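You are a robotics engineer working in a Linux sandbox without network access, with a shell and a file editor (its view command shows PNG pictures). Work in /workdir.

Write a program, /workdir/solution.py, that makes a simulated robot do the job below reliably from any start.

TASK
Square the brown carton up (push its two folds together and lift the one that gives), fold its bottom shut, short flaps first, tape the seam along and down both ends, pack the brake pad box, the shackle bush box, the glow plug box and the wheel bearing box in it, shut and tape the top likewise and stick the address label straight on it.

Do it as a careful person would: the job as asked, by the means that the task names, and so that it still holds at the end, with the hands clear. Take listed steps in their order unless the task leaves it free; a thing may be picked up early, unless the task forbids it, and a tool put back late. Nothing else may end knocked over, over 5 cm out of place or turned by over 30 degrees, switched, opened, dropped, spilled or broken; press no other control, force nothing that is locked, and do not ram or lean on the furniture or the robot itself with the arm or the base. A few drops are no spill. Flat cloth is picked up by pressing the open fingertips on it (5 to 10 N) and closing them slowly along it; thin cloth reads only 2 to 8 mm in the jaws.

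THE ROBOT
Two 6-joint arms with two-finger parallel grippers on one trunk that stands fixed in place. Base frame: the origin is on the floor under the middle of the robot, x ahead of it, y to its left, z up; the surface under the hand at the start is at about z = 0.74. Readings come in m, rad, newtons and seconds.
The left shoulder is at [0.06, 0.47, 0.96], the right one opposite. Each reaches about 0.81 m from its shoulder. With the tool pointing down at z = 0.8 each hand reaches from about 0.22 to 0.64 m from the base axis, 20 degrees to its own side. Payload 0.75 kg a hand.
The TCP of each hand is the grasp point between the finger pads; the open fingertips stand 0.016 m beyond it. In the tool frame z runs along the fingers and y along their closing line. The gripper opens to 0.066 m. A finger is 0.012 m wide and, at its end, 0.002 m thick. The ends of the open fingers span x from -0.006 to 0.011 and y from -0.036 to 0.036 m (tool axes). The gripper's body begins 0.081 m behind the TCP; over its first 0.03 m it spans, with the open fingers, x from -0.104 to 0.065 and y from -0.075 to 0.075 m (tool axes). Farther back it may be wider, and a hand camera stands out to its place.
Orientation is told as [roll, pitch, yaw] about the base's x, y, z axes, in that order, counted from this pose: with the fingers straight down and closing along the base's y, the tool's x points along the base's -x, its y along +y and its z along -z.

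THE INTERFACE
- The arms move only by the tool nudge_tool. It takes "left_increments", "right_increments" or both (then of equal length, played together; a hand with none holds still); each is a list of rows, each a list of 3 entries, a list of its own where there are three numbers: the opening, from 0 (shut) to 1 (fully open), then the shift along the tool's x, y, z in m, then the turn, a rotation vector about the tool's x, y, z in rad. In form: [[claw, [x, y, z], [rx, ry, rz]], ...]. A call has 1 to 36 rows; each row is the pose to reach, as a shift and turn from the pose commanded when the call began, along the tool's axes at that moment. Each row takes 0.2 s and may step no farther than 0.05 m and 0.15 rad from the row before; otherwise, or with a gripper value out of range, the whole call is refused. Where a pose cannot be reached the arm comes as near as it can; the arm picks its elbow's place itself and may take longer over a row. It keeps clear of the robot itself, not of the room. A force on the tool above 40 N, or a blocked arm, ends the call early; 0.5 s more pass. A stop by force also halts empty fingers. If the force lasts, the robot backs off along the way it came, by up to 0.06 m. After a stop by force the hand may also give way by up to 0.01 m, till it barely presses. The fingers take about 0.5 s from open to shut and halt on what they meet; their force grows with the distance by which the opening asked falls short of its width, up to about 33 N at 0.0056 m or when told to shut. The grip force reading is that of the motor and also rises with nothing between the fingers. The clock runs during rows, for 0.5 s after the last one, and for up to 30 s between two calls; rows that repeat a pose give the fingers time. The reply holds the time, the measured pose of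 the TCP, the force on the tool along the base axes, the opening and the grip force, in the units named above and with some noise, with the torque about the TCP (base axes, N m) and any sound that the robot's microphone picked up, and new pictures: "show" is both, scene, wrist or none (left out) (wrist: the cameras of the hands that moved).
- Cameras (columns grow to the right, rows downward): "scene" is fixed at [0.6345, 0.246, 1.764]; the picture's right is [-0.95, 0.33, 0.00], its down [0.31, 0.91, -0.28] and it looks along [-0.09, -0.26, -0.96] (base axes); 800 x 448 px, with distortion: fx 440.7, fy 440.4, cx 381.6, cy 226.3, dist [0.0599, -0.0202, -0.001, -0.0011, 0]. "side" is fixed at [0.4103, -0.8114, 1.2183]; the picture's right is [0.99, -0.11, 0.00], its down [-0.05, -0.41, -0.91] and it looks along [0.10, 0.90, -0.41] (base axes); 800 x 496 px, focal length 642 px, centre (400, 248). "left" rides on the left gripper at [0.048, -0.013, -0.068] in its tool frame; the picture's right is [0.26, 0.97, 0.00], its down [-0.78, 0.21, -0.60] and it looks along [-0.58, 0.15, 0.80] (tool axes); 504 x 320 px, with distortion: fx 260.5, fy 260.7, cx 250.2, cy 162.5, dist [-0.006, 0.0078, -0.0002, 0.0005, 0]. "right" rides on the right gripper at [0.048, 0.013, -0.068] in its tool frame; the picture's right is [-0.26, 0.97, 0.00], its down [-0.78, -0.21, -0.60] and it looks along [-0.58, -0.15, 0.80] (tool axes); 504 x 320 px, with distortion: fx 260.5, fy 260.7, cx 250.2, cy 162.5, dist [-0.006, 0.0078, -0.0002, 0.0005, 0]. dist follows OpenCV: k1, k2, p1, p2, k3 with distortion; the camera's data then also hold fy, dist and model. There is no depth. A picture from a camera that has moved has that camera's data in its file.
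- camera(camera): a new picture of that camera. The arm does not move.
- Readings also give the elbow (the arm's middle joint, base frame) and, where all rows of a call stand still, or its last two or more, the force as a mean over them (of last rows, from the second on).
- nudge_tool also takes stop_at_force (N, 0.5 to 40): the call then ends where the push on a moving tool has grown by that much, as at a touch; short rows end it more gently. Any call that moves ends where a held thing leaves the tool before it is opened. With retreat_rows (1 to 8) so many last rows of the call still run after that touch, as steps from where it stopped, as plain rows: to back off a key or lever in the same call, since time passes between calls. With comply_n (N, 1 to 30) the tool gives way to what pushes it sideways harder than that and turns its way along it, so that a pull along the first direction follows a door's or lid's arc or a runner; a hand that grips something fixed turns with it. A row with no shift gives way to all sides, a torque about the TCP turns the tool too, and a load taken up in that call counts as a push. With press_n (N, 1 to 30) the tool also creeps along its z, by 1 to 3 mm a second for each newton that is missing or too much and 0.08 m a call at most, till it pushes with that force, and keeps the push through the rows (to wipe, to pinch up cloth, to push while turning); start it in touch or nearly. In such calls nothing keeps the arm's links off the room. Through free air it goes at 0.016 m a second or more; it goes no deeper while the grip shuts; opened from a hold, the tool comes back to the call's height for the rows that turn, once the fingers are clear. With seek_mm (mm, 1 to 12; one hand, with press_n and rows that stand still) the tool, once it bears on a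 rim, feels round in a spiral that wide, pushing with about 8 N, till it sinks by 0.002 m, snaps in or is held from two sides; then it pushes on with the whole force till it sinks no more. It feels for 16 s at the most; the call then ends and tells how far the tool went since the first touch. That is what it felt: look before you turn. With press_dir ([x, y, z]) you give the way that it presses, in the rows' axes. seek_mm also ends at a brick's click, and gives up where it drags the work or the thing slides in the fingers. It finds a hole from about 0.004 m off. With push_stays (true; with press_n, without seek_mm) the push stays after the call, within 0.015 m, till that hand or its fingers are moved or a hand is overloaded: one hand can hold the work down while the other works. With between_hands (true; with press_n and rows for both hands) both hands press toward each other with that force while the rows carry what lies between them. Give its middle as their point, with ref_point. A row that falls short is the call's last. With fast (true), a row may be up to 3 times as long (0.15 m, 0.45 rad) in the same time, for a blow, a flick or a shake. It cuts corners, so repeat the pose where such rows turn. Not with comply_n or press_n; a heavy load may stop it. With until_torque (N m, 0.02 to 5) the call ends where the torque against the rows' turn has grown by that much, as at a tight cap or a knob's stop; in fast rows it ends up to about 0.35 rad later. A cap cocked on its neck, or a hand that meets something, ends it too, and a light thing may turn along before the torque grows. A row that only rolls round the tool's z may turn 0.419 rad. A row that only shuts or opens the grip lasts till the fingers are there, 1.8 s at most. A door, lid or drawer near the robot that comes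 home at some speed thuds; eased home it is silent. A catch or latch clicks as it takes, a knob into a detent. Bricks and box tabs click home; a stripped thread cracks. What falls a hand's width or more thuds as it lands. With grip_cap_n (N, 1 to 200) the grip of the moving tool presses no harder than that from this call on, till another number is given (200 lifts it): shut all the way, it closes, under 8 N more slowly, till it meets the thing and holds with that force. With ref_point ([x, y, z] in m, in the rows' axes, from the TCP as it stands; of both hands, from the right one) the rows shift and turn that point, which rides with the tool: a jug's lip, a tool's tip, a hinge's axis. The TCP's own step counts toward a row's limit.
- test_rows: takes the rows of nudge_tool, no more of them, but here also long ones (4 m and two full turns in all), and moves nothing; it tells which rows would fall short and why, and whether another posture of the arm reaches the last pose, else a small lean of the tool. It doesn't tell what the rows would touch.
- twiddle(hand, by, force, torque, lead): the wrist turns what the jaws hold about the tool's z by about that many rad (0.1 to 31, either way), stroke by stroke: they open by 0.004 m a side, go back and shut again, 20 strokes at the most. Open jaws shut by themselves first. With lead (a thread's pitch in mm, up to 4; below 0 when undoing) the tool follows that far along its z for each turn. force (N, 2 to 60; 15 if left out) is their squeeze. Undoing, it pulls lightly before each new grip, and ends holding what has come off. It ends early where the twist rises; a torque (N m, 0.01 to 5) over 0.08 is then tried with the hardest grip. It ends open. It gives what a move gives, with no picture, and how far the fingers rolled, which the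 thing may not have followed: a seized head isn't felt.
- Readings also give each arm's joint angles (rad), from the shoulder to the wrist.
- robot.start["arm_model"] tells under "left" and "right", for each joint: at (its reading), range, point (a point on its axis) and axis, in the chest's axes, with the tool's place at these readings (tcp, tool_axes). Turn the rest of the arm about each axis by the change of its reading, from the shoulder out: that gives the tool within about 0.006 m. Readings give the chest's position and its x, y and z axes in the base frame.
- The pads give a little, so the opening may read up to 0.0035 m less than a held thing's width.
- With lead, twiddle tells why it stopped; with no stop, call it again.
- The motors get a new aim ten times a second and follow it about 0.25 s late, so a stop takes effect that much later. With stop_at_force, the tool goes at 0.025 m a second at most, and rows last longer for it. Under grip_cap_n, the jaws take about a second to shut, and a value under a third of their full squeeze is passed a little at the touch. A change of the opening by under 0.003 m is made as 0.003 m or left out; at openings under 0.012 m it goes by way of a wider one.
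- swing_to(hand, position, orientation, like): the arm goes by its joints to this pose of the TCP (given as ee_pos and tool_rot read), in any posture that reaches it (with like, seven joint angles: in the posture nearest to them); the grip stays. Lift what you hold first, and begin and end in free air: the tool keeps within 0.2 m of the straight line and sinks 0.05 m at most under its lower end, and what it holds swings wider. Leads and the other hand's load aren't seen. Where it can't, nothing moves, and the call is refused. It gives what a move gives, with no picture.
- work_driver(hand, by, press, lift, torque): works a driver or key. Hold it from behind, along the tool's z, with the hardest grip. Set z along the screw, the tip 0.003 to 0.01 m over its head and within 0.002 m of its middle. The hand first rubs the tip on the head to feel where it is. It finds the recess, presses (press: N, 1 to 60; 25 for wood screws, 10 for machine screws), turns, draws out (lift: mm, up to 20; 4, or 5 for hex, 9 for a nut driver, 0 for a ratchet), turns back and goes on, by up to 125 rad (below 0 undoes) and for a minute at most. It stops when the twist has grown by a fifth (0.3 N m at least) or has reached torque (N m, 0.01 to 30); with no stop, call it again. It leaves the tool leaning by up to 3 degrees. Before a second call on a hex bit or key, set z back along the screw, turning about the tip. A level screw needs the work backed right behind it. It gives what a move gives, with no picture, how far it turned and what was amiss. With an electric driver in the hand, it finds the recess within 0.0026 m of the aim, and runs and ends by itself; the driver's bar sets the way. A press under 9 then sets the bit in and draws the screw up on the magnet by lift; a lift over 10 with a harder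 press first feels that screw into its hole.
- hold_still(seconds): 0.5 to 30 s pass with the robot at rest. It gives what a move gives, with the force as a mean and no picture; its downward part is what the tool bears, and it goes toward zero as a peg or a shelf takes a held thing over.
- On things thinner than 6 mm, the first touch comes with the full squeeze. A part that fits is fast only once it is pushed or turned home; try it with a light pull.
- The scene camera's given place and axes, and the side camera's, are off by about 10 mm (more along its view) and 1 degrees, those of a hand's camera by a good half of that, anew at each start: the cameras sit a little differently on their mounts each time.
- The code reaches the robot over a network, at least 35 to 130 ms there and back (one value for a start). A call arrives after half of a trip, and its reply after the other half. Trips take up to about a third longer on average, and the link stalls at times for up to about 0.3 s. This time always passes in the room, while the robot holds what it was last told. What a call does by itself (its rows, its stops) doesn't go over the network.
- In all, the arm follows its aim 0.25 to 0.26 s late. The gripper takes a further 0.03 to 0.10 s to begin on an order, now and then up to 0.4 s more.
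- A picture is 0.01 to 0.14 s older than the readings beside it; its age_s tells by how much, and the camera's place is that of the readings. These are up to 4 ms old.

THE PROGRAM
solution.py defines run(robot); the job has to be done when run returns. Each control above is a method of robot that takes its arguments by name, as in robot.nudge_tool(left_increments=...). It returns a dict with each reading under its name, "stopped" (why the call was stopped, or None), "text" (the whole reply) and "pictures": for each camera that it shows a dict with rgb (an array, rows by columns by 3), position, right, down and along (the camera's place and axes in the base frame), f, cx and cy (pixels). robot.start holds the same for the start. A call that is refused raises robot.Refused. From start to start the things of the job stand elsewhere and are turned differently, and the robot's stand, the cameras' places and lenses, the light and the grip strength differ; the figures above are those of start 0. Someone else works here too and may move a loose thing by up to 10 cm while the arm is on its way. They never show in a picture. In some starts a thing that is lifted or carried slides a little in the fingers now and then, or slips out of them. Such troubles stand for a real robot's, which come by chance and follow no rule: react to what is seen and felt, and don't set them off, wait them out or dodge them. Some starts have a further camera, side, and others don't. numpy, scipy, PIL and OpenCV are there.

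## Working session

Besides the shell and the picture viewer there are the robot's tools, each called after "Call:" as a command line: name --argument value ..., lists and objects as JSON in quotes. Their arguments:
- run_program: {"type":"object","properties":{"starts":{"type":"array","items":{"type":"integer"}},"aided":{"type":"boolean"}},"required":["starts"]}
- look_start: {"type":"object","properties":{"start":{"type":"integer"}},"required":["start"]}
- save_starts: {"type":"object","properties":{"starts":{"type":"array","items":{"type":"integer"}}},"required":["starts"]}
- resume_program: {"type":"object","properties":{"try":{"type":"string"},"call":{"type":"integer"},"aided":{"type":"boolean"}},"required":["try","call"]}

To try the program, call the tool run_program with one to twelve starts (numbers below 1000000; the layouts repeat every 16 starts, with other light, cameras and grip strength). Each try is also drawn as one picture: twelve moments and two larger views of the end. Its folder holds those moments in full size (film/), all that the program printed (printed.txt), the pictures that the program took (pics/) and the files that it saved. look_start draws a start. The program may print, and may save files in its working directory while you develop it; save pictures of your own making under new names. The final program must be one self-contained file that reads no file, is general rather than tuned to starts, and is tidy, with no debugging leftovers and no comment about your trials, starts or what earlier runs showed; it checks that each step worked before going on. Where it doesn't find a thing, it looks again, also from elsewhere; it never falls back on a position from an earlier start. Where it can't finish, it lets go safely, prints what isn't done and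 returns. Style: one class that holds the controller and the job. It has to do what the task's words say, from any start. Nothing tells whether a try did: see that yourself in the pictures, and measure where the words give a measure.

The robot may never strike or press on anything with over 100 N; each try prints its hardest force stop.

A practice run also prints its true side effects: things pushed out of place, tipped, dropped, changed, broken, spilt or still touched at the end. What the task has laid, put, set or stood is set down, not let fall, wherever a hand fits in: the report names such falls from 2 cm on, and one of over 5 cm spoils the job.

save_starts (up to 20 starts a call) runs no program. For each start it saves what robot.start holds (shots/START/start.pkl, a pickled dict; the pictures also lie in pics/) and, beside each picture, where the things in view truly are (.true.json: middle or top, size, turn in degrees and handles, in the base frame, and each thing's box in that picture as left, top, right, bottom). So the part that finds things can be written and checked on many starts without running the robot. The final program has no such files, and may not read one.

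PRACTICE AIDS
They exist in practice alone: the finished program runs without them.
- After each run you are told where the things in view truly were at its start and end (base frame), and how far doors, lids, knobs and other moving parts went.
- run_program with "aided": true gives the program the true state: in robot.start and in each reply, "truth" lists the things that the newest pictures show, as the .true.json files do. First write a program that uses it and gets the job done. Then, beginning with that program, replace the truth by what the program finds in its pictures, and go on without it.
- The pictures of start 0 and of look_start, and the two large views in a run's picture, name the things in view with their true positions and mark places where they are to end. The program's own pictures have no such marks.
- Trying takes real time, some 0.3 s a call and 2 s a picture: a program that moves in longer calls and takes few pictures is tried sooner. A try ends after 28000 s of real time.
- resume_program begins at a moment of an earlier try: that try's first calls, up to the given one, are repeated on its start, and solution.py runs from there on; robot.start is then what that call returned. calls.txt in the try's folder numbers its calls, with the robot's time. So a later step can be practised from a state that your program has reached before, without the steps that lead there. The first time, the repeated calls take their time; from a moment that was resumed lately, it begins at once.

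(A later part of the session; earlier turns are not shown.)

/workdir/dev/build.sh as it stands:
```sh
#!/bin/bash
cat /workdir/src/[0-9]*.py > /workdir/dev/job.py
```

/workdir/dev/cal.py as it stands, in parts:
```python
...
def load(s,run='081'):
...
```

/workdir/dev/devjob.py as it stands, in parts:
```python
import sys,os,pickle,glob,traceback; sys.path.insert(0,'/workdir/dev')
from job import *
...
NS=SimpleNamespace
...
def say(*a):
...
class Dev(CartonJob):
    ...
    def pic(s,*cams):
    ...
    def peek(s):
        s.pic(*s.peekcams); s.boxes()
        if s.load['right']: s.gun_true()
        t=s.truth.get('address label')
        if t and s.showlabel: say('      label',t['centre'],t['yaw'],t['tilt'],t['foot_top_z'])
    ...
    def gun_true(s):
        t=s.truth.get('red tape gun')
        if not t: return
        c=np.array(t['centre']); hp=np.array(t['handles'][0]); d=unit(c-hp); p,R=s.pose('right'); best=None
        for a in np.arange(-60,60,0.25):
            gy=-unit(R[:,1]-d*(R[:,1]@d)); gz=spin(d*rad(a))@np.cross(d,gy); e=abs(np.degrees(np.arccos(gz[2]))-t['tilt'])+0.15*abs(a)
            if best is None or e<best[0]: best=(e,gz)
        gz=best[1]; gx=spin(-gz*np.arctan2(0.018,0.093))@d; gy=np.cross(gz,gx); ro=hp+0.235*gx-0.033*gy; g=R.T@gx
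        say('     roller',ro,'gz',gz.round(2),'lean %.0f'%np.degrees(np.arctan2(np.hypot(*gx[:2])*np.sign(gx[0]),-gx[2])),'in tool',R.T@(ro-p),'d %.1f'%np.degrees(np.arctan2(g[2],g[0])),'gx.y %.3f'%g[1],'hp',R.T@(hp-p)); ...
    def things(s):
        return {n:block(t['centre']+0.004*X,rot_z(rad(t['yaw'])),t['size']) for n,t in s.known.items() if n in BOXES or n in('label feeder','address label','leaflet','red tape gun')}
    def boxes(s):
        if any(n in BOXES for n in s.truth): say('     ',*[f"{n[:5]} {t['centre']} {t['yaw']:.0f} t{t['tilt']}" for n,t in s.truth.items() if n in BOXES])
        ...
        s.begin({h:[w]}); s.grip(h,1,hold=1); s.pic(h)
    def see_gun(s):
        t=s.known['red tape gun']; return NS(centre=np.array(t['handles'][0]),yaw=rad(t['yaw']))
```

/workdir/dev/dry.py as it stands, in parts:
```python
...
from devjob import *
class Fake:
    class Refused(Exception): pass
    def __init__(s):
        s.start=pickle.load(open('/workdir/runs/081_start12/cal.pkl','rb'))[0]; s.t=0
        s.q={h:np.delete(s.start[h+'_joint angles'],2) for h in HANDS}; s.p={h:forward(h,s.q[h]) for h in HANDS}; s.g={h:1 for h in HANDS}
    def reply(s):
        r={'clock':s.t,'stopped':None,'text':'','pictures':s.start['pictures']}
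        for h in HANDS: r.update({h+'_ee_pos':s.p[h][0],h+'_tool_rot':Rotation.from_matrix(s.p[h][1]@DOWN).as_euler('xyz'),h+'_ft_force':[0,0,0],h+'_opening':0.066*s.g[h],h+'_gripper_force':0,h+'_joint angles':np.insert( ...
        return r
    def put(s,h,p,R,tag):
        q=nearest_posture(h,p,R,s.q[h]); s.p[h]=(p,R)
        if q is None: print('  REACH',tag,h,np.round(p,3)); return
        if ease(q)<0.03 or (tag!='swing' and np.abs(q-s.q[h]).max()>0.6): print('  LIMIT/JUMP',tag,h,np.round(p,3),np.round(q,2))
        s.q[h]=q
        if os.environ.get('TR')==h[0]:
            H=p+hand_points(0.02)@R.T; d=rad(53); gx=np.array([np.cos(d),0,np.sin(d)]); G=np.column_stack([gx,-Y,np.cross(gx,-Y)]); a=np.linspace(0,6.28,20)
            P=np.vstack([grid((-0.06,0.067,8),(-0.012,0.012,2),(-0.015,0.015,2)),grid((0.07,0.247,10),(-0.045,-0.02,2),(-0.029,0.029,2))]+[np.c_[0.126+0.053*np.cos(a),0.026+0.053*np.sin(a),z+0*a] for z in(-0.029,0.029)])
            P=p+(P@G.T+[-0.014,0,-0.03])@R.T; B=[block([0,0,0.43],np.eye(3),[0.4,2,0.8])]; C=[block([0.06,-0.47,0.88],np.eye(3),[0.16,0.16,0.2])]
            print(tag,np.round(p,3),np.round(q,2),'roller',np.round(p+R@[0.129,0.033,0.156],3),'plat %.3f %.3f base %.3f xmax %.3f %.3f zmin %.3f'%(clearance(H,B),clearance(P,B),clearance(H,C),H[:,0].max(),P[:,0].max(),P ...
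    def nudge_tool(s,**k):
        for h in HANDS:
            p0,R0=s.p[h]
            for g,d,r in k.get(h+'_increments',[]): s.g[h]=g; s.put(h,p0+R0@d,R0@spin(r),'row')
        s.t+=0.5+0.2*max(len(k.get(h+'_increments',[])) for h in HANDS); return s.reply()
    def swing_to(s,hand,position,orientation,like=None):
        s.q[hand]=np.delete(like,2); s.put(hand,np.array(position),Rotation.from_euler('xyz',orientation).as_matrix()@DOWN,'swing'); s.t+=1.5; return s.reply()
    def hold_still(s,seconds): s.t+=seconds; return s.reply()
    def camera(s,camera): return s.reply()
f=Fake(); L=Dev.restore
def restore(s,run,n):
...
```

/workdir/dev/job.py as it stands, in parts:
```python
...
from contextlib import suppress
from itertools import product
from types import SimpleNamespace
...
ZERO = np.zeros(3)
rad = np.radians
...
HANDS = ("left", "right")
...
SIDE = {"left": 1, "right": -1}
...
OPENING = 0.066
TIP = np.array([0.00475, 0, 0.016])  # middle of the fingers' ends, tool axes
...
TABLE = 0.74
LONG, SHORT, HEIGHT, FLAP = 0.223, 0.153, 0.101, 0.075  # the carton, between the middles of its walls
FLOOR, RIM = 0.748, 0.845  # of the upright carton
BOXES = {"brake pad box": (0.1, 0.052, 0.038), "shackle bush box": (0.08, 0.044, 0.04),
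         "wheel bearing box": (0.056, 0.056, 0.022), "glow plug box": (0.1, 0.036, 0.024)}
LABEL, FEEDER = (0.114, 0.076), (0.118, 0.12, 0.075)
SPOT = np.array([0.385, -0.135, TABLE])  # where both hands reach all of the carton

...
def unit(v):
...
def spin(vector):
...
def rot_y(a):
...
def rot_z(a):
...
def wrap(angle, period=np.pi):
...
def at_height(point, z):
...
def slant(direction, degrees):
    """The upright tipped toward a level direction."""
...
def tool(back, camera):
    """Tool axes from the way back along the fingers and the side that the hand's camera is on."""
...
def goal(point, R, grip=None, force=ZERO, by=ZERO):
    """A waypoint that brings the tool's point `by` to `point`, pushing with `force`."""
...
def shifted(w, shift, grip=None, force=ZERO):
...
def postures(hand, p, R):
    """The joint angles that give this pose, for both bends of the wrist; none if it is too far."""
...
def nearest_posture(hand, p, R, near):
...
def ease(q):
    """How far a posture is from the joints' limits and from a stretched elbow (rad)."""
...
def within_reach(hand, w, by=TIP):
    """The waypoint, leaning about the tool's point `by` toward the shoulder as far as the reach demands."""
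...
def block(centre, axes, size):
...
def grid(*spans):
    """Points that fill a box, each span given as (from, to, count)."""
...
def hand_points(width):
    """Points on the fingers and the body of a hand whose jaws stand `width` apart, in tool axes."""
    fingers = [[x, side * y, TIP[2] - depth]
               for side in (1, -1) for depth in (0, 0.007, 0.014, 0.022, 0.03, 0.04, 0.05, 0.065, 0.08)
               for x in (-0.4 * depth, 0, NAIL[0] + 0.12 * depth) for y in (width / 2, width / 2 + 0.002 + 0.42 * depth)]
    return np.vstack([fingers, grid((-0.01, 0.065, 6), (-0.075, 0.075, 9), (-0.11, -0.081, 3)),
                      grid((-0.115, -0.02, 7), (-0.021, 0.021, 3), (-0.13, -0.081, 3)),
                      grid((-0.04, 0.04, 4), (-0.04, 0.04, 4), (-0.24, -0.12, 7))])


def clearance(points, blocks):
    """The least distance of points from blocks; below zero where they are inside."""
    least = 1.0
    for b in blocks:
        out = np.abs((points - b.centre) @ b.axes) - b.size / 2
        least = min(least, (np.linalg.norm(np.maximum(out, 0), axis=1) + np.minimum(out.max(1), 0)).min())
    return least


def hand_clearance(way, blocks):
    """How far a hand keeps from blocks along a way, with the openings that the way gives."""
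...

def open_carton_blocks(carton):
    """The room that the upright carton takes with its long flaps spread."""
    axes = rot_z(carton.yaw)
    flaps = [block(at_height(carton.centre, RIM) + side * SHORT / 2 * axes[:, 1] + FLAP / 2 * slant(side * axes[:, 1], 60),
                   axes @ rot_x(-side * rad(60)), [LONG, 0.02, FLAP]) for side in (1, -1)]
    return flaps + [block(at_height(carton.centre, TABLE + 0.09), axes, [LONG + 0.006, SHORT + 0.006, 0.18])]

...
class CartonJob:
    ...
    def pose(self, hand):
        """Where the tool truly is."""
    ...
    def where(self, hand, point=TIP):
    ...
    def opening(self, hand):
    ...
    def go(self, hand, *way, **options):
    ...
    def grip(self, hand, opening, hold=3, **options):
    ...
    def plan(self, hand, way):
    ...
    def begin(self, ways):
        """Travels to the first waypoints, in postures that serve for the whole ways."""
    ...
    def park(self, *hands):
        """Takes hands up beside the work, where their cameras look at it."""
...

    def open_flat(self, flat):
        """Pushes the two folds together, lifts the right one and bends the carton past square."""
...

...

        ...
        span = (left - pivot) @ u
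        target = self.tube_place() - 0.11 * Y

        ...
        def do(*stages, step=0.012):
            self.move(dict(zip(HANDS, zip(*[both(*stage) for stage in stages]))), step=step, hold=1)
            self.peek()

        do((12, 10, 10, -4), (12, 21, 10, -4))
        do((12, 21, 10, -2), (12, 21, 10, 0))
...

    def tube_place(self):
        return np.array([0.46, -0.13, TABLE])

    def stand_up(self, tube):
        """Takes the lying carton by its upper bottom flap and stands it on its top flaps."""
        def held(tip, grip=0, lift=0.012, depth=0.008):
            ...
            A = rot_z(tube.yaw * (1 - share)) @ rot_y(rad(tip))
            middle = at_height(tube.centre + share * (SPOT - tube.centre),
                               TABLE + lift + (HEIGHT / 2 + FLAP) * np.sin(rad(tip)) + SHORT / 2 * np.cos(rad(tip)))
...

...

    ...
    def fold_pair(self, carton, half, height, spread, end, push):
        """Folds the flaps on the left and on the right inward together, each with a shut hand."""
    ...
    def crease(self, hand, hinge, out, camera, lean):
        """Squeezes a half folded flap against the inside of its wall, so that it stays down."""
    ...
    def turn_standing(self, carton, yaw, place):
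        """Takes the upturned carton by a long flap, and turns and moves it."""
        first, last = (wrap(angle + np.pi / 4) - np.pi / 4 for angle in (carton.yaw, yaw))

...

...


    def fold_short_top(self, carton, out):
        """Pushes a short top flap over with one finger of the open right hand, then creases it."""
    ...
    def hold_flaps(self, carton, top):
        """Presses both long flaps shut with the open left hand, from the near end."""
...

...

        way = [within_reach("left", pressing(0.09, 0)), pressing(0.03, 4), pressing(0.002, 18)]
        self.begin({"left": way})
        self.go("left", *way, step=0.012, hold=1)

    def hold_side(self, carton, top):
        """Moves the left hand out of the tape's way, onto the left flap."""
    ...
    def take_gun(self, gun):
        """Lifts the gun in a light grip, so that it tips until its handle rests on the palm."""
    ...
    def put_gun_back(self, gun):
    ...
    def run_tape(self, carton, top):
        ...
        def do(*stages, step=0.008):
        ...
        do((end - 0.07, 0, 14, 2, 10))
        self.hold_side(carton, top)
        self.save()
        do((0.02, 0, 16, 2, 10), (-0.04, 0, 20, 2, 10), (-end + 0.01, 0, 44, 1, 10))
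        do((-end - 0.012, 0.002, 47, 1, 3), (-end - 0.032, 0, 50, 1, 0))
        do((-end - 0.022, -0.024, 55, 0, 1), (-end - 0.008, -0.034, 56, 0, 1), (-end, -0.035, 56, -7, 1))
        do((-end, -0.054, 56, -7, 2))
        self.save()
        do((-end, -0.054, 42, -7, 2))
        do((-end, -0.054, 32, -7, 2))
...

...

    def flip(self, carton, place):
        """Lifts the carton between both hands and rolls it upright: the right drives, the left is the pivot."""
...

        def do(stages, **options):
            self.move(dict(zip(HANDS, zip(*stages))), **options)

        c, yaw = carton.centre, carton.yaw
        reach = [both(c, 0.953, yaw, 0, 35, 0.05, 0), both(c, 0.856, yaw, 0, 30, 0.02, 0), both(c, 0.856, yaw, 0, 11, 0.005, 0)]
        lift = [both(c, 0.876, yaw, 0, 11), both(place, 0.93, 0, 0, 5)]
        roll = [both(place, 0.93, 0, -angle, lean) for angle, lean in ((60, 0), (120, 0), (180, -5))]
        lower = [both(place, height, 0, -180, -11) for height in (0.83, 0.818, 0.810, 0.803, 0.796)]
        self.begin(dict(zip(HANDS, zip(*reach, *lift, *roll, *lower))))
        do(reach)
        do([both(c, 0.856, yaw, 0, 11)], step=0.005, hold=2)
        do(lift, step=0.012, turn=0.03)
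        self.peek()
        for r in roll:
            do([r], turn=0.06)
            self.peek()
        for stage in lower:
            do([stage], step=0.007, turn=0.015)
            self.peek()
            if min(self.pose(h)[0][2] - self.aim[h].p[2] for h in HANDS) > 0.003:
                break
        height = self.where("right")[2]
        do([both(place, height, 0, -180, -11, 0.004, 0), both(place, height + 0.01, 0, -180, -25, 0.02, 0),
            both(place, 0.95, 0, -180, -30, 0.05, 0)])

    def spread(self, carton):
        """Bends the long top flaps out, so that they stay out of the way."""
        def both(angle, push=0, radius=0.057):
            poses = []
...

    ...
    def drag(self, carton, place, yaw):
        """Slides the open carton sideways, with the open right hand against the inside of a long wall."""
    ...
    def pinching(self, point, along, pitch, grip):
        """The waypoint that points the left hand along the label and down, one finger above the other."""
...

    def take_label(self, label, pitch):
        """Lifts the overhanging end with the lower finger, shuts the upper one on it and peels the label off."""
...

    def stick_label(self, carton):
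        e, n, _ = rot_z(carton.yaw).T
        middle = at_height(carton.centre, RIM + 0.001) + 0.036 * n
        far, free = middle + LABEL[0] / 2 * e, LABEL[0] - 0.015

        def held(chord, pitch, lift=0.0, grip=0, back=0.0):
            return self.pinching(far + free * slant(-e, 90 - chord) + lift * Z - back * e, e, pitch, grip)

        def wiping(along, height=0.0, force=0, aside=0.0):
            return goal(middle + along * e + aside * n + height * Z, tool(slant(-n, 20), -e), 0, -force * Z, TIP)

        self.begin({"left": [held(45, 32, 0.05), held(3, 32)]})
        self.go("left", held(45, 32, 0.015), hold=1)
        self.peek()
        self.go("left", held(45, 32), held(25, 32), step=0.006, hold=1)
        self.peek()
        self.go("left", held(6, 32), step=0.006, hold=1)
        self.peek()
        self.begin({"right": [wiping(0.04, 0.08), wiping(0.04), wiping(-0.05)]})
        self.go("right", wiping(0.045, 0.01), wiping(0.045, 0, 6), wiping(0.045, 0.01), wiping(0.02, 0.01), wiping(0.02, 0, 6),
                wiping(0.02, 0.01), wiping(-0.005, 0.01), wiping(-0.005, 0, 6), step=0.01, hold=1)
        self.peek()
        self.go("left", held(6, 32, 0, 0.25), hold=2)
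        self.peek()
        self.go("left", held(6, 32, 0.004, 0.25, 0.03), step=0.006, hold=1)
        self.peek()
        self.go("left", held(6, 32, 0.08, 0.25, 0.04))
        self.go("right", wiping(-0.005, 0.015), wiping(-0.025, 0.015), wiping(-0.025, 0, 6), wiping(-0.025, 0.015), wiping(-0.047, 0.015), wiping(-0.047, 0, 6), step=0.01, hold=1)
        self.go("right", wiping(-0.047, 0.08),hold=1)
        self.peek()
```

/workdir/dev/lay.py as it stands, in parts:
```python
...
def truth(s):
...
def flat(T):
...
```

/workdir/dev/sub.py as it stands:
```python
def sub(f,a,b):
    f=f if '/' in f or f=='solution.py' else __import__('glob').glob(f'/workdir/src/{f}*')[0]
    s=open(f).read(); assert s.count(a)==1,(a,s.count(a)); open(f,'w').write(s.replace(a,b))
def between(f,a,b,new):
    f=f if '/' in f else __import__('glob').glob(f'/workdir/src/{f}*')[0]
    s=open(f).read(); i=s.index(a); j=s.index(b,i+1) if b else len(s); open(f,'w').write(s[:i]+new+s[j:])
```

View /workdir/v/m.png

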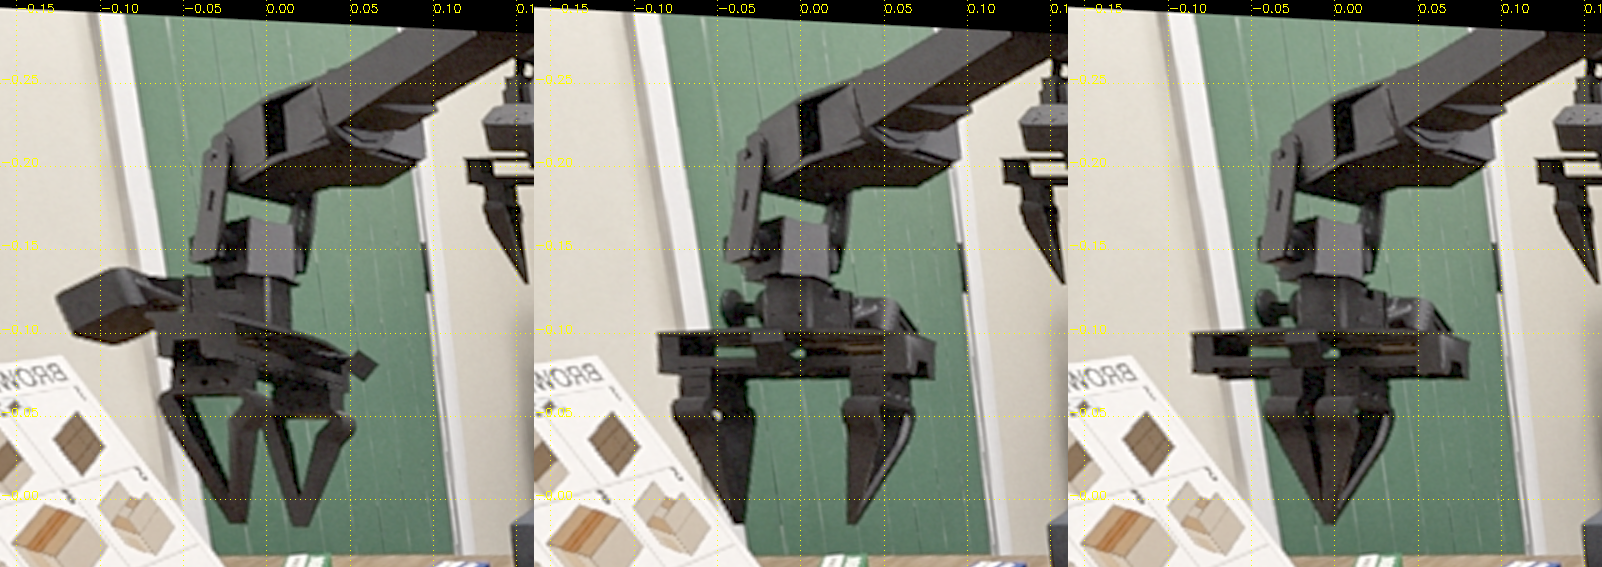

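```bash
cd /workdir; python3 - <<'E'
import sys; sys.path.insert(0,'dev')
from sub import *
between('15','    return np.vstack([fingers','def clearance','''    return np.vstack([fingers, grid((-0.027, 0.027, 3), (-0.078, 0.078, 9), (-0.102, -0.078, 2)),
                      grid((0.04, 0.066, 2), (-0.022, 0.022, 3), (-0.095, -0.068, 2)),
                      grid((-0.122, -0.04, 5), (-0.022, 0.022, 3), (-0.14, -0.088, 4)),
                      grid((-0.035, 0.035, 3), (-0.035, 0.035, 3), (-0.23, -0.12, 7))])


''')
sub('15','''def open_carton_blocks(carton):''','''def footprint(centre, yaw, length, width):
    """Points low over the table that fill an oblong."""
    points = grid((-length / 2, length / 2, 15), (-width / 2, width / 2, 15), (0.01, 0.01, 1))
    return at_height(centre, TABLE) + points @ rot_z(yaw).T


def gun_blocks(gun):
    axes, foot = rot_z(gun.yaw), at_height(gun.centre, TABLE)
    return [block(foot + axes @ middle, axes, size) for middle, size in (
        ([0.004, 0, 0], [0.128, 0.024, 0.09]), ([0.126, 0.026, 0], [0.1, 0.106, 0.12]), ([0.16, -0.025, 0], [0.18, 0.045, 0.12]))]


def open_carton_blocks(carton):''')
sub('00','SPOT = np.array([0.385, -0.135, TABLE])  # where both hands reach all of the carton','''# The boxes go in a heap in the middle, clear of the short flaps' swing: how far along, and how high over the floor.
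SLOTS = {"brake pad box": (-0.027, 0), "shackle bush box": (0.031, 0),
         "glow plug box": (0.002, 0.04), "wheel bearing box": (0.002, 0.064)}
SPOT, SKEW = np.array([0.385, -0.135, TABLE]), rad(-15)  # where and how turned both hands reach all of the carton''')
sub('00','"wheel bearing box": (0.056, 0.056, 0.022), "glow plug box": (0.1, 0.036, 0.024)}','"glow plug box": (0.1, 0.036, 0.024), "wheel bearing box": (0.056, 0.056, 0.022)}')
# squaring
sub('60','def open_flat(self, flat):','def open_flat(self, flat, place):')
sub('60','self.tube_place() - 0.11 * Y','place - 0.11 * Y')
between('60','    def tube_place','    def stand_up','')
sub('60','def stand_up(self, tube):','def stand_up(self, tube, place):')
sub('60','share * (SPOT - tube.centre)','share * (place - tube.centre)')
between('66','        c, yaw = carton.centre','    def spread','''        c, yaw = carton.centre, carton.yaw
        reach = [both(c, 0.953, yaw, 0, 40, 0.05, 0), both(c, 0.856, yaw, 0, 40, 0.02, 0), both(c, 0.856, yaw, 0, 40, 0.004, 0)]
        slide = [both(c, 0.856, yaw, 0, 40, 0, 6), both(place, 0.856, 0, 0, 40, 0, 6), both(place, 0.856, 0, 0, 40, 0.008, 0)]
        take = [both(place, 0.853, 0, 0, 12, 0.008, 0), both(place, 0.853, 0, 0, 12)]
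        lift = [both(place, 0.876, 0, 0, 11), both(place, 0.93, 0, 0, 5)]
        roll = [both(place, 0.93, 0, -angle, lean) for angle, lean in ((60, 0), (120, 0), (180, -5))]
        lower = [both(place, height, 0, -180, -12) for height in (0.83, 0.818, 0.810, 0.803, 0.796)]
        self.begin(dict(zip(HANDS, zip(*reach, *slide, *take, *lift, *roll, *lower))))
        do(reach)
        do(slide, step=0.008)
        do(take, step=0.005, hold=2)
        do(lift, step=0.012, turn=0.03)
        self.peek()
        do(roll, turn=0.06)
        self.peek()
        for stage in lower:
            do([stage], step=0.007, turn=0.015)
            if min(self.pose(h)[0][2] - self.aim[h].p[2] for h in HANDS) > 0.003:
                break
        self.peek()
        height = self.where("right")[2]
        do([both(place, height, 0, -180, -12, 0.004, 0), both(place, height + 0.01, 0, -180, -25, 0.02, 0),
            both(place, 0.95, 0, -180, -30, 0.05, 0)])

''')
sub('64','        self.peek()\n        self.save()\n','        self.peek()\n')
sub('64','        self.hold_side(carton, top)\n        self.save()\n','        self.hold_side(carton, top)\n')
sub('64','        do((-end, -0.054, 56, -7, 2))\n        self.save()\n','        do((-end, -0.054, 56, -7, 2))\n')
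between('80','    def stick_label',None,'''    def stick_label(self, carton):
        """Lays the label on the left flap from its far end on, and dabs it down with the right hand."""
        e, n, _ = rot_z(carton.yaw).T
        middle = at_height(carton.centre, RIM + 0.001) + 0.035 * n
        far, free = middle + LABEL[0] / 2 * e, LABEL[0] - 0.015

        def held(slope, lift=0.0, grip=0, back=0.0):
            return self.pinching(far + free * slant(-e, 90 - slope) + lift * Z - back * e, e, 32, grip)

        def over(along, height, aside=0.0, force=0):
            return goal(middle + along * e + aside * n + height * Z, tool(slant(-n, 20), -e), 0, -force * Z, TIP)

        def dabs(places):
            return [over(along, height, aside, force) for along, aside in places
                    for height, force in ((0.012, 0), (0, 6), (0.012, 0))]

        self.begin({"left": [held(45, 0.05), held(6)]})
        self.go("left", held(45, 0.015))
        self.go("left", held(45), held(25), held(6), step=0.006, hold=1)
        self.peek()
        self.begin({"right": [over(0.045, 0.08), over(0.045, 0), over(-0.05, 0)]})
        self.go("right", *dabs([(0.045, 0), (0.022, 0), (0, 0)])[:-1], step=0.01, hold=1)
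        self.grip("left", 0.25, hold=2)
        self.go("left", held(6, 0.004, 0.25, 0.03), step=0.006)
        self.go("left", held(6, 0.06, 0.25, 0.04), shifted(held(6, 0.1, 0.25, 0.02), 0.2 * Y))
        self.go("right", over(0, 0.012), *dabs([(-0.022, 0), (-0.046, 0)] + [(along, -0.025) for along in (-0.045, -0.015, 0.015, 0.045)]
                                                + [(along, 0.025) for along in (0.045, 0.015, -0.015, -0.045)]), step=0.012)
        self.go("right", over(-0.045, 0.08, 0.025))
''')
E
cat > src/70_pack.py <<'E'

    # ---- Packing

    def grasps(self, hand, box, blocks, most_lean, most_depth):
        """Ways to take a lying box from above that keep clear of the blocks, the best first."""
        options = []
        for across in (0, 1):
            length, width, height = box.size[1 - across], box.size[across], box.size[2]
            for side, pitch, roll, offset, depth, play in product(
                    (1, -1), (0, 10, -10, 20, -20, 30, -30, 40, -40), (0, 8, -8, 16, -16, 24, -24),
                    (0, 0.012, -0.012, 0.024, -0.024), (most_depth, 0.012), (0.022, 0.011)):
                if width < OPENING - 0.008 and abs(offset) < length / 2 - 0.015 and np.hypot(pitch, roll) <= most_lean:
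                    cost = abs(pitch) / 15 + abs(roll) / 6 + abs(offset) / 0.01 - depth / 0.008 - play / 0.011
                    options.append((cost, across, side, pitch, roll, offset, min(depth, height - 0.004), play))
        for _, across, side, pitch, roll, offset, depth, play in sorted(options):
            along = side * box.axes[:, 1 - across]
            level = tool(slant(along, pitch), along)
            R, width = spin(rad(roll) * along) @ level, box.size[across] / np.cos(rad(roll)) + play
            point = box.centre + offset * along + (box.size[2] / 2 - depth) * Z
            grasp = goal(point, R, min(1, width / OPENING), by=TIP)
            if not postures(hand, grasp.p, R):
                continue
            grasp.p += max(0, TABLE + 0.002 - (grasp.p + hand_points(width) @ R.T)[:, 2].min()) * Z
            way = [shifted(grasp, (0.04 + box.size[2]) * unit(Z - R[:, 2])), grasp]
            if hand_clearance(way, blocks) > 0.003 and self.plan(hand, way)[1] > 0.05:
                held = goal(point, level, by=TIP)
                yield SimpleNamespace(hand=hand, way=way, width=box.size[across],
                                      box=block(level.T @ (box.centre - held.p), level.T @ box.axes, box.size))

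    def holding(self, grasp, box, lift=0.0, grip=0):
        """The waypoint that brings the grasped box to where `box` lies."""
        return goal(box.centre + lift * Z, box.axes @ grasp.box.axes.T, grip, by=grasp.box.centre)

    def plan_packing(self, name, box, blocks):
        """The right hand's grasp that takes a box into its slot, and that slot."""
        along, height = SLOTS[name]
        axes = rot_z(self.carton.yaw)
        centre = at_height(self.carton.centre, FLOOR + height + box.size[2] / 2) + along * axes[:, 0]
        for grasp in self.grasps("right", box, blocks, 10, 0.016):
            for quarters in range(4):
                slot = block(centre, axes @ rot_z(quarters * np.pi / 2), box.size)
                way = [self.holding(grasp, slot, 0.1), self.holding(grasp, slot)]
                if abs(way[1].R[:, 1] @ axes[:, 0]) > 0.9 and way[1].R[1, 0] * grasp.way[1].R[1, 0] > 0 and self.plan("right", way)[1] > 0.05:
                    return grasp, slot
        return None

    def plan_relay(self, name, box, blocks):
        """A grasp of either hand that takes a box to a free place from which the right hand can pack it, and that place."""
        places = [block([x, y, TABLE + box.size[2] / 2], rot_z(rad(yaw)), box.size)
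                  for x, y, yaw in sorted(product(np.arange(0.29, 0.5, 0.03), np.arange(-0.07, 0.06, 0.02), (90, 60, 120, 30, 150, 0)),
                                          key=lambda p: np.hypot(p[0] - 0.35, p[1] - 0.01) + abs(p[2] - 90) / 1000)]
        outlines = [footprint(place.centre, np.arctan2(*place.axes[1::-1, 0]), *box.size[:2]) for place in places]
        free = (place for place, outline in zip(places, outlines)
                if outline[:, 0].min() > self.edge + 0.005 and clearance(outline, blocks) > 0.015)
        places = list(islice((place for place in free if self.plan_packing(name, place, blocks)), 12))
        for hand in HANDS:
            for grasp in islice(self.grasps(hand, box, blocks, 45, 0.024), 60):
                for place, half in product(places, (0, 1)):
                    place = block(place.centre, place.axes @ rot_z(half * np.pi), box.size)
                    way = [self.holding(grasp, place, lift, grasp.width / OPENING + 0.14) for lift in (0.07, 0)]
                    if self.plan(hand, way)[1] > 0.05 and hand_clearance(way, blocks) > 0.006:
                        return grasp, place
        raise RuntimeError(f"the {name} is out of reach")

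    def pick(self, grasp, height):
        """Takes a box and lifts it."""
        hand = grasp.hand
        self.go(hand, *grasp.way, step=0.015, hold=1)
        self.grip(hand, 0)
        self.peek()
        above = within_reach(hand, shifted(grasp.way[0], (height - grasp.way[0].p[2]) * Z, 0))
        self.go(hand, shifted(grasp.way[0], ZERO, 0), above, step=0.02)

    def set_down(self, grasp, place, height):
        hand, down = grasp.hand, self.holding(grasp, place)
        above = within_reach(hand, shifted(down, (height - down.p[2]) * Z))
        self.begin({hand: [above, down]})
        self.go(hand, shifted(down, 0.02 * Z), step=0.02)
        self.go(hand, shifted(down, -0.001 * Z), step=0.008, hold=1)
        self.peek()
        self.grip(hand, min(1, (self.opening(hand) + 0.009) / OPENING), hold=2)
        self.go(hand, shifted(self.aim[hand], 0.03 * Z), shifted(above, ZERO, self.aim[hand].grip), step=0.02)

    def move_box(self, name):
        """Takes a box one stage on: into the carton if the right hand reaches it, else to where it does."""
        box = self.find_boxes()[name]
        blocks = self.surroundings(name) + open_carton_blocks(self.carton)
        packing = self.plan_packing(name, box, blocks)
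        grasp, place = packing or self.plan_relay(name, box, blocks)
        height = 0.96 if packing else 0.9
        self.begin({grasp.hand: [within_reach(grasp.hand, shifted(grasp.way[0], (height - grasp.way[0].p[2]) * Z))] + grasp.way})
        self.pick(grasp, height)
        self.set_down(grasp, place, height)
        self.park(grasp.hand)
        self.moved(name, place, bool(packing))
        return bool(packing)
E
cat > src/90_job.py <<'E'

    # ---- The job

    def surroundings(self, but=None):
        """What stands near the work, as blocks."""
        axes = rot_z(self.label.yaw)
        feeder = block(at_height(self.label.centre, TABLE) + 0.014 * axes[:, 0], axes, [0.142, 0.12, 0.152])
        platform = block([0, 0, 0.79], np.eye(3), [0.36, 1.2, 0.08])
        return [box for name, box in self.boxes.items() if name != but] + gun_blocks(self.gun_rest) + [feeder, platform]

    def roomiest(self, places, points):
        """The first place where `points(place)` keep well clear of the surroundings, else the best one."""
        blocks = self.surroundings()
        return max(places, key=lambda place: min(clearance(points(place), blocks), 0.02))

    def choose_spot(self):
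        ahead = np.clip(self.edge + 0.1 - SPOT[0], 0, 0.03)
        self.spot = self.roomiest([SPOT + [ahead, 0.6 * ahead - aside, 0] for aside in (0, 0.01, 0.02)], lambda place: np.vstack(
            [footprint(place, yaw, LONG, SHORT) for yaw in (np.pi / 2, np.pi / 4, SKEW)]))

    def square_up(self):
        place = self.roomiest([np.array([0.45, y, TABLE]) for y in (-0.13, -0.145, -0.16)],
                              lambda place: footprint(place, 0, 0.25, LONG))
        self.open_flat(self.find_flat(), place)
        self.park()
        self.stand_up(self.find_tube(place), self.spot)
        self.park()

    def shut_bottom(self):
        carton = self.find_carton("upturned", self.spot, np.pi / 2)
        self.fold_pair(carton, LONG / 2, 0.912, 0, 100, 4)
        self.park()
        carton = self.find_carton("upturned", self.spot, np.pi / 2)
        for h, lean in (("left", 20), ("right", 10)):
            out = SIDE[h] * rot_z(wrap(carton.yaw, np.pi / 2)) @ Y
            self.crease(h, at_height(carton.centre, 0.912) + LONG / 2 * out, out, SIDE[h] * np.cross(Z, out), lean)
            self.park(h)
        self.turn_standing(self.find_carton("upturned", self.spot, np.pi / 2), SKEW, self.spot)
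        self.park()

    def tape(self, state, hinge, spread):
        self.fold_pair(self.find_carton(state, self.spot, SKEW), SHORT / 2, hinge, spread, 90, 6)
        self.park()
        carton = self.find_carton(state, self.spot, SKEW)
        self.hold_flaps(carton, hinge + 0.002)
        self.gun_rest = self.find_gun()
        self.take_gun(self.gun_rest)
        self.find_held_gun()
        self.run_tape(carton, hinge + 0.002)
        self.put_gun_back(self.gun_rest)
        self.go("left", shifted(self.aim["left"], 0.06 * Z + 0.04 * Y))
        self.park()

    def turn_over(self):
        def room(place):
            low = [self.flip_goal("right", place, *pose) for pose in ((0.853, 0, 0, 12, 0.008), (0.803, 0, -180, -12))]
            low.append(self.flip_goal("left", place, 0.803, 0, 0, 50, 0.02))
            return np.vstack([footprint(place, 0, LONG + 0.04, SHORT)] + [w.p + hand_points(OPENING * w.grip) @ w.R.T for w in low])

        place = self.roomiest([np.array([self.spot[0], y, TABLE]) for y in (-0.12, -0.13, -0.11, -0.14, -0.1, -0.09, -0.08)], room)
        self.flip(self.find_carton("upturned", self.spot, SKEW), place)
        self.park()
        self.spread(self.find_carton("upright", place, 0))
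        self.park()
        place = self.roomiest([np.array([self.spot[0], y, TABLE]) for y in (-0.24, -0.22, -0.2, -0.18)],
                              lambda place: footprint(place, 0, LONG, SHORT + 0.02))
        self.drag(self.find_carton("upright", self.carton.centre, 0), place, 0)
        self.park()
        self.find_carton("upright", place, 0)

    def pack(self):
        for name in BOXES:
            if not any(self.move_box(name) for _ in range(3)):
                raise RuntimeError(f"the {name} did not get into the carton")

    def shut_top(self):
        self.drag(self.find_carton("upright", self.carton.centre, 0), self.spot, SKEW)
        self.park()
        carton = self.find_carton("upright", self.spot, SKEW)
        for end in (1, -1):
            self.fold_short_top(carton, end * rot_z(carton.yaw) @ X)
        self.park()

    def put_label(self):
        label = self.find_label()
        self.take_label(label)
        self.stick_label(self.find_carton("upright", self.spot, SKEW))
        self.park()

    def steps(self):
        return [("square the carton up", self.square_up), ("fold the bottom's short flaps", self.shut_bottom),
                ("shut and tape the bottom", lambda: self.tape("upturned", 0.9165, 0)),
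                ("turn the carton over", self.turn_over), ("pack the boxes", self.pack),
                ("fold the top's short flaps", self.shut_top), ("shut and tape the top", lambda: self.tape("upright", RIM, 0.06)),
                ("stick the label on", self.put_label)]
E
python3 - <<'E'
import sys; sys.path.insert(0,'dev')
from sub import *
sub('00','from itertools import product','from itertools import islice, product')
between('66','    def flip(','        def do(stages','''    def flip_goal(self, hand, centre, height, yaw, roll, lean, gap=0.0, push=17):
        """The waypoint that sets a hand's fingertips on a long wall of the rolling carton."""
        out, up = SIDE[hand] * rot_z(yaw) @ Y, rot_z(yaw) @ rot_y(rad(roll)) @ Z
        point = at_height(centre, height) + out * (SHORT / 2 + 0.0015 + gap + TIP[0] * abs(np.sin(rad(lean))))
        return goal(point, tool(out * np.cos(rad(lean)) + up * np.sin(rad(lean)), up), float(hand == "right"), -push * out, TIP)

    def flip(self, carton, place):
        """Lifts the carton between both hands and rolls it upright: the right drives, the left is the pivot."""
        def both(centre, height, yaw, roll, lean, *press):
            return (self.flip_goal("left", centre, height, yaw, 0, 50, *press),
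                    self.flip_goal("right", centre, height, yaw, roll, lean, *press))

''')
between('80','    def take_label','        self.begin({"left": way})','''    def take_label(self, label):
        """Lifts the overhanging end with the lower finger, shuts the upper one on it and peels the label off."""
        along = rot_z(label.yaw) @ X

        def lower_tip(inward, height, grip):
            point = label.centre + (inward - LABEL[0] / 2) * along + height * Z
            return self.pinching(point + grip * OPENING / 2 * slant(along, pitch), along, pitch, grip)

        for pitch in range(40, 66, 5):
            way = [lower_tip(-0.008, 0.09, 0.7), lower_tip(-0.008, 0, 0.7), lower_tip(-0.004, -0.016, 0.7), lower_tip(0.013, -0.016, 0.7)]
            if hand_clearance(way + [lower_tip(0.014, 0.008, 0)], self.surroundings()[-1:]) > 0.012:
                break
''')
sub('dev/devjob.py',"    def see_gun(s):","""    def moved(s,name,place,packed):
        if packed: s.boxes.pop(name); s.packed=s.packed+(name,)
    packed=()
    def find_flat(s): return s.see('flat')
    def find_tube(s,place): return s.see('tube')
    def find_carton(s,state,place,yaw):
        s.carton=s.see(state); return s.carton
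    def find_boxes(s):
        s.record('boxes',s.look()); s.show_boxes(); s.boxes={n:b for n,b in s.things().items() if n in BOXES and n not in s.packed}; return s.boxes
    def find_gun(s):
        s.record('gun',s.look('right','scene','side')); return s.see_gun()
    def find_held_gun(s):
        s.record('held',s.look('right','scene','side')); r=s.gun_true(); hp,G=r or (np.array([-0.014,0,-0.030]),rot_y(-rad(52)))
        d=np.arctan2(G[2,0],G[0,0]); gx=np.array([np.cos(d),0,np.sin(d)]); G=np.column_stack([gx,-Y,np.cross(gx,-Y)]); hp[1]=0
        s.gun=NS(axes=G,roller=hp+G@[0.235,-0.033,0]); s.load['right']=NS(weight=4,point=s.gun.roller,middle=hp+G@[0.093,0.018,0])
    def see_label(s):
        t=s.known['address label']; return NS(centre=np.array(t['centre'])+s.dx*X,yaw=rad(t['yaw']+90))
    def find_label(s):
        s.record('label',s.look()); return s.see_label()
    def survey(s):
        s.calibrate(); s.label=s.see_label(); s.gun_rest=s.see_gun(); s.edge=s.gun_rest.centre[0]-0.107
        s.boxes={n:b for n,b in s.things().items() if n in BOXES}; s.choose_spot(); say('spot',s.spot)
    def all(s,first=0,last=99):
        if first==0: s.survey(); s.save()
        for i,(n,f) in list(enumerate(s.steps()))[first:last]:
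            say('==',i,n); f(); s.save()
        s.see('upright')
    dx=0.002
    def see_gun(s):""")
sub('dev/devjob.py',"    def boxes(s):","    def show_boxes(s):")
sub('dev/devjob.py',"s.pic(*s.peekcams); s.boxes()","s.record('peek',s.pic(*s.peekcams),where=traceback.extract_stack()[-2].name); s.show_boxes()")
sub('dev/devjob.py',"t['centre']+0.004*X","t['centre']+s.dx*X")
E
cat > dev/dry2.py <<'E'
import sys,time; sys.path.insert(0,'/workdir/dev')
import devjob
from devjob import *
from lay import truth,flat
src=open('/workdir/dev/dry.py').read(); exec(src[src.index('class Fake'):src.index('f=Fake()')])
ROLL=[(0.53,-0.385),(0.51,-0.515),(0.48,-0.43),(0.50,-0.375),(0.50,-0.53),(0.495,-0.44),(0.445,-0.44),(0.54,-0.385),(0.51,-0.445),(0.485,-0.49),(0.505,-0.445),(0.445,-0.52),(0.496,-0.377),(0.51,-0.44),(0.515,-0.46),(0.46,-0.48)]
devjob.say=lambda *a:None
class Fk(Fake):
    def put(s,h,p,R,tag):
        q=nearest_posture(h,p,R,s.q[h]); s.p[h]=(p,R); j=s.j
        fn=[f.name for f in traceback.extract_stack() if f.filename.endswith('/job.py') and f.name not in('play','move','go','grip','do','call','swing','<lambda>','<genexpr>')]
        key='.'.join(fn[1:][-2:] if fn[-1] not in('travel','begin') else fn[-3:])+':'+h[0]
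        if q is None: s.bad[key+' REACH']=p.round(2); return
        if ease(q)<0.02 or (tag!='swing' and np.abs(q-s.q[h]).max()>0.6): s.bad[key+' LIMIT']=q.round(2)
        s.q[h]=q
        if hasattr(j,'spot'):
            P=p+hand_points(0.066*s.g[h])@R.T; B=dict(j.boxes); S=j.surroundings(); B.update(feeder=S[-2],plat=S[-1]); B.pop(j.cur,None)
            if 'gun' not in key and 'tape' not in key: B.update(gun0=S[-5],gun1=S[-4],gun2=S[-3])
            if 'label' in key: B.pop('feeder')
            for n,b in B.items():
                c=clearance(P,[b]); k=key+' '+n[:6]
                if c<0.006: s.bad[k]=min(s.bad.get(k,9),round(c*1000))
class D(Dev):
    cur=None
    def peek(s):pass
    def save(s):pass
    def look(s,*a):return []
    def see(s,k):pass
    def record(s,*a,**k):pass
    def calibrate(s): s.park()
    def gun_true(s): return None
    def find_flat(s):
        LF,u=flat(s.known); return NS(centre=at_height(LF-0.185*u,TABLE),yaw=np.arctan2(-u[0],u[1]))
    def find_tube(s,place): return NS(centre=place,yaw=0.)
    def find_carton(s,state,place,yaw):
        s.carton=NS(centre=place,yaw=wrap(yaw)); return s.carton
    def find_boxes(s): return s.boxes
    def move_box(s,n):
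        s.cur=n; t=time.time(); r=super().move_box(n); s.cur=None; s.log.append(f'{n[0]}{"P" if r else s.h[0]+str(s.boxes[n].centre[:2].round(2))}{time.time()-t:.0f}s'); return r
    def pick(s,g,h): s.h=g.hand; super().pick(g,h)
    def moved(s,n,place,packed):
        s.boxes[n]=place; super().moved(n,place,packed)
for L in map(int,sys.argv[1:] or range(16)):
    f=Fk(); f.bad={}; j=f.j=D(f); j.known=truth(L); j.log=[]; j.quiet=True
    j.known['red tape gun']=dict(handles=[[ROLL[L][0]-0.125,ROLL[L][1]-0.03,0.769]],yaw=2,centre=ZERO,size=ZERO)
    try: j.all()
    except RuntimeError as e: print('  FAIL',e,[f.name for f in traceback.extract_tb(e.__traceback__)][2:5])
    print(L,'spot',j.spot[:2],'t%.0f'%f.t,*j.log,f.bad,flush=True)
E
bash dev/build.sh; time python3 dev/dry2.py 12 4
```

```text
12 spot [ 0.385 -0.135] t782 bl[0.35 0.03]1s bP0s sl[0.35 0.03]1s sP0s gl[0.35 0.03]1s gP0s wl[0.35 0.05]2s wP0s {'open_flat:r gun1': 2, 'stand_up:r plat': -1, 'hold_flaps:l plat': 1}
  FAIL the left hand cannot reach [ 0.45 -0.13  0.89] ['square_up', 'open_flat', 'do']
4 spot [ 0.385 -0.155] t25 {'open_flat:r gun1': 1, 'open_flat:l LIMIT': array([1.02, 1.21, 0.51, 0.1 , 1.21, 2.69])}
real	0m11.457s
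user	0m11.191s
sys	0m0.200s
```

```bash
cd /workdir; (python3 dev/dry2.py 0 1 2 3 5 6 7 > /tmp/a.txt &  python3 dev/dry2.py 8 9 10 11 13 14 15 > /tmp/b.txt; wait); cat /tmp/a.txt /tmp/b.txt | sed 's/array//g'
```

```text
0 spot [ 0.398 -0.127] t790 bl[0.35 0.01]1s bP0s sl[0.35 0.01]0s sP0s gl[0.35 0.01]1s gP0s wl[0.35 0.03]0s wP0s {'open_flat:l glow p': 0, 'stand_up:r plat': -1, 'run_tape:r LIMIT': ([ 0.34,  0.77,  0.41,  0.59,  1.56, -0.83])}
  FAIL the left hand cannot go the way from [ 0.31 -0.03  0.87] ['square_up', 'open_flat', 'begin']
1 spot [ 0.385 -0.135] t6 {}
2 spot [ 0.385 -0.135] t831 bl[0.35 0.01]0s bP0s sl[0.35 0.01]0s sP0s gl[ 0.35 -0.01]0s gP0s wl[0.35 0.01]0s wP0s {'open_flat:r gun1': -11, 'stand_up:r plat': -1, 'hold_flaps:l plat': 1}
3 spot [ 0.385 -0.135] t783 bl[0.35 0.03]1s bP0s sl[0.35 0.03]1s sP0s gl[0.35 0.03]1s gP0s wl[0.35 0.05]3s wP0s {'open_flat:r gun1': -1, 'open_flat:l brake ': 6, 'stand_up:r plat': -1, 'hold_flaps:l plat': 1}
5 spot [ 0.385 -0.135] t840 bl[0.35 0.01]0s bP0s sl[0.35 0.01]0s sP0s gl[0.35 0.01]0s gP0s wl[0.35 0.01]0s wP0s {'open_flat:l brake ': 5, 'stand_up:r plat': -1, 'hold_flaps:l plat': 1}
6 spot [ 0.385 -0.135] t813 bP0s sl[0.35 0.01]0s sP0s gl[0.35 0.01]0s gP0s wl[0.35 0.01]0s wP0s {'open_flat:l brake ': 1, 'open_flat:l feeder': 1, 'stand_up:r plat': -1, 'hold_flaps:l plat': 1}
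  FAIL the right hand cannot go the way from [ 0.41 -0.36  1.13] ['<lambda>', 'tape', 'run_tape']
7 spot [ 0.408 -0.121] t193 {'open_flat:l wheel ': 0, 'open_flat:l feeder': 0, 'stand_up:r plat': -1}
8 spot [ 0.385 -0.135] t805 bl[0.35 0.01]0s bP0s sl[0.35 0.01]0s sP0s gP0s wl[0.35 0.01]0s wP0s {'stand_up:r plat': -1, 'hold_flaps:l plat': 1}
9 spot [ 0.385 -0.135] t838 bl[0.35 0.01]1s bP0s sl[0.35 0.01]0s sP0s gl[0.35 0.01]0s gP0s wl[0.35 0.01]0s wP0s {'open_flat:l brake ': -1, 'open_flat:l feeder': 0, 'stand_up:r plat': -1, 'hold_flaps:l plat': 1}
10 spot [ 0.385 -0.135] t786 bP0s sl[0.35 0.01]0s sP0s gl[0.35 0.01]0s gP0s wl[0.35 0.01]0s wP0s {'stand_up:r plat': -1, 'hold_flaps:l plat': 1}
  FAIL the left hand cannot go the way from [ 0.49 -0.09  0.87] ['square_up', 'open_flat', 'begin']
11 spot [ 0.385 -0.155] t6 {}
13 spot [ 0.385 -0.135] t824 bl[0.35 0.01]0s bP0s sl[0.35 0.01]0s sP0s gl[0.35 0.01]0s gP0s wl[0.35 0.01]0s wP0s {'open_flat:r gun1': 5, 'stand_up:r plat': -1, 'hold_flaps:l plat': 1}
14 spot [ 0.385 -0.135] t843 bl[0.35 0.01]0s bP0s sl[0.35 0.01]0s sP0s gl[0.35 0.01]0s gP0s wl[0.35 0.01]0s wP0s {'open_flat:l brake ': 2, 'stand_up:r plat': -1, 'hold_flaps:l plat': 1}
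15 spot [ 0.385 -0.145] t762 bP0s sl[0.35 0.01]0s sP0s gl[0.35 0.01]0s gP0s wP0s {'open_flat:l wheel ': 2, 'open_flat:r gun1': 5, 'stand_up:r plat': -1, 'hold_flaps:l plat': 1}
```

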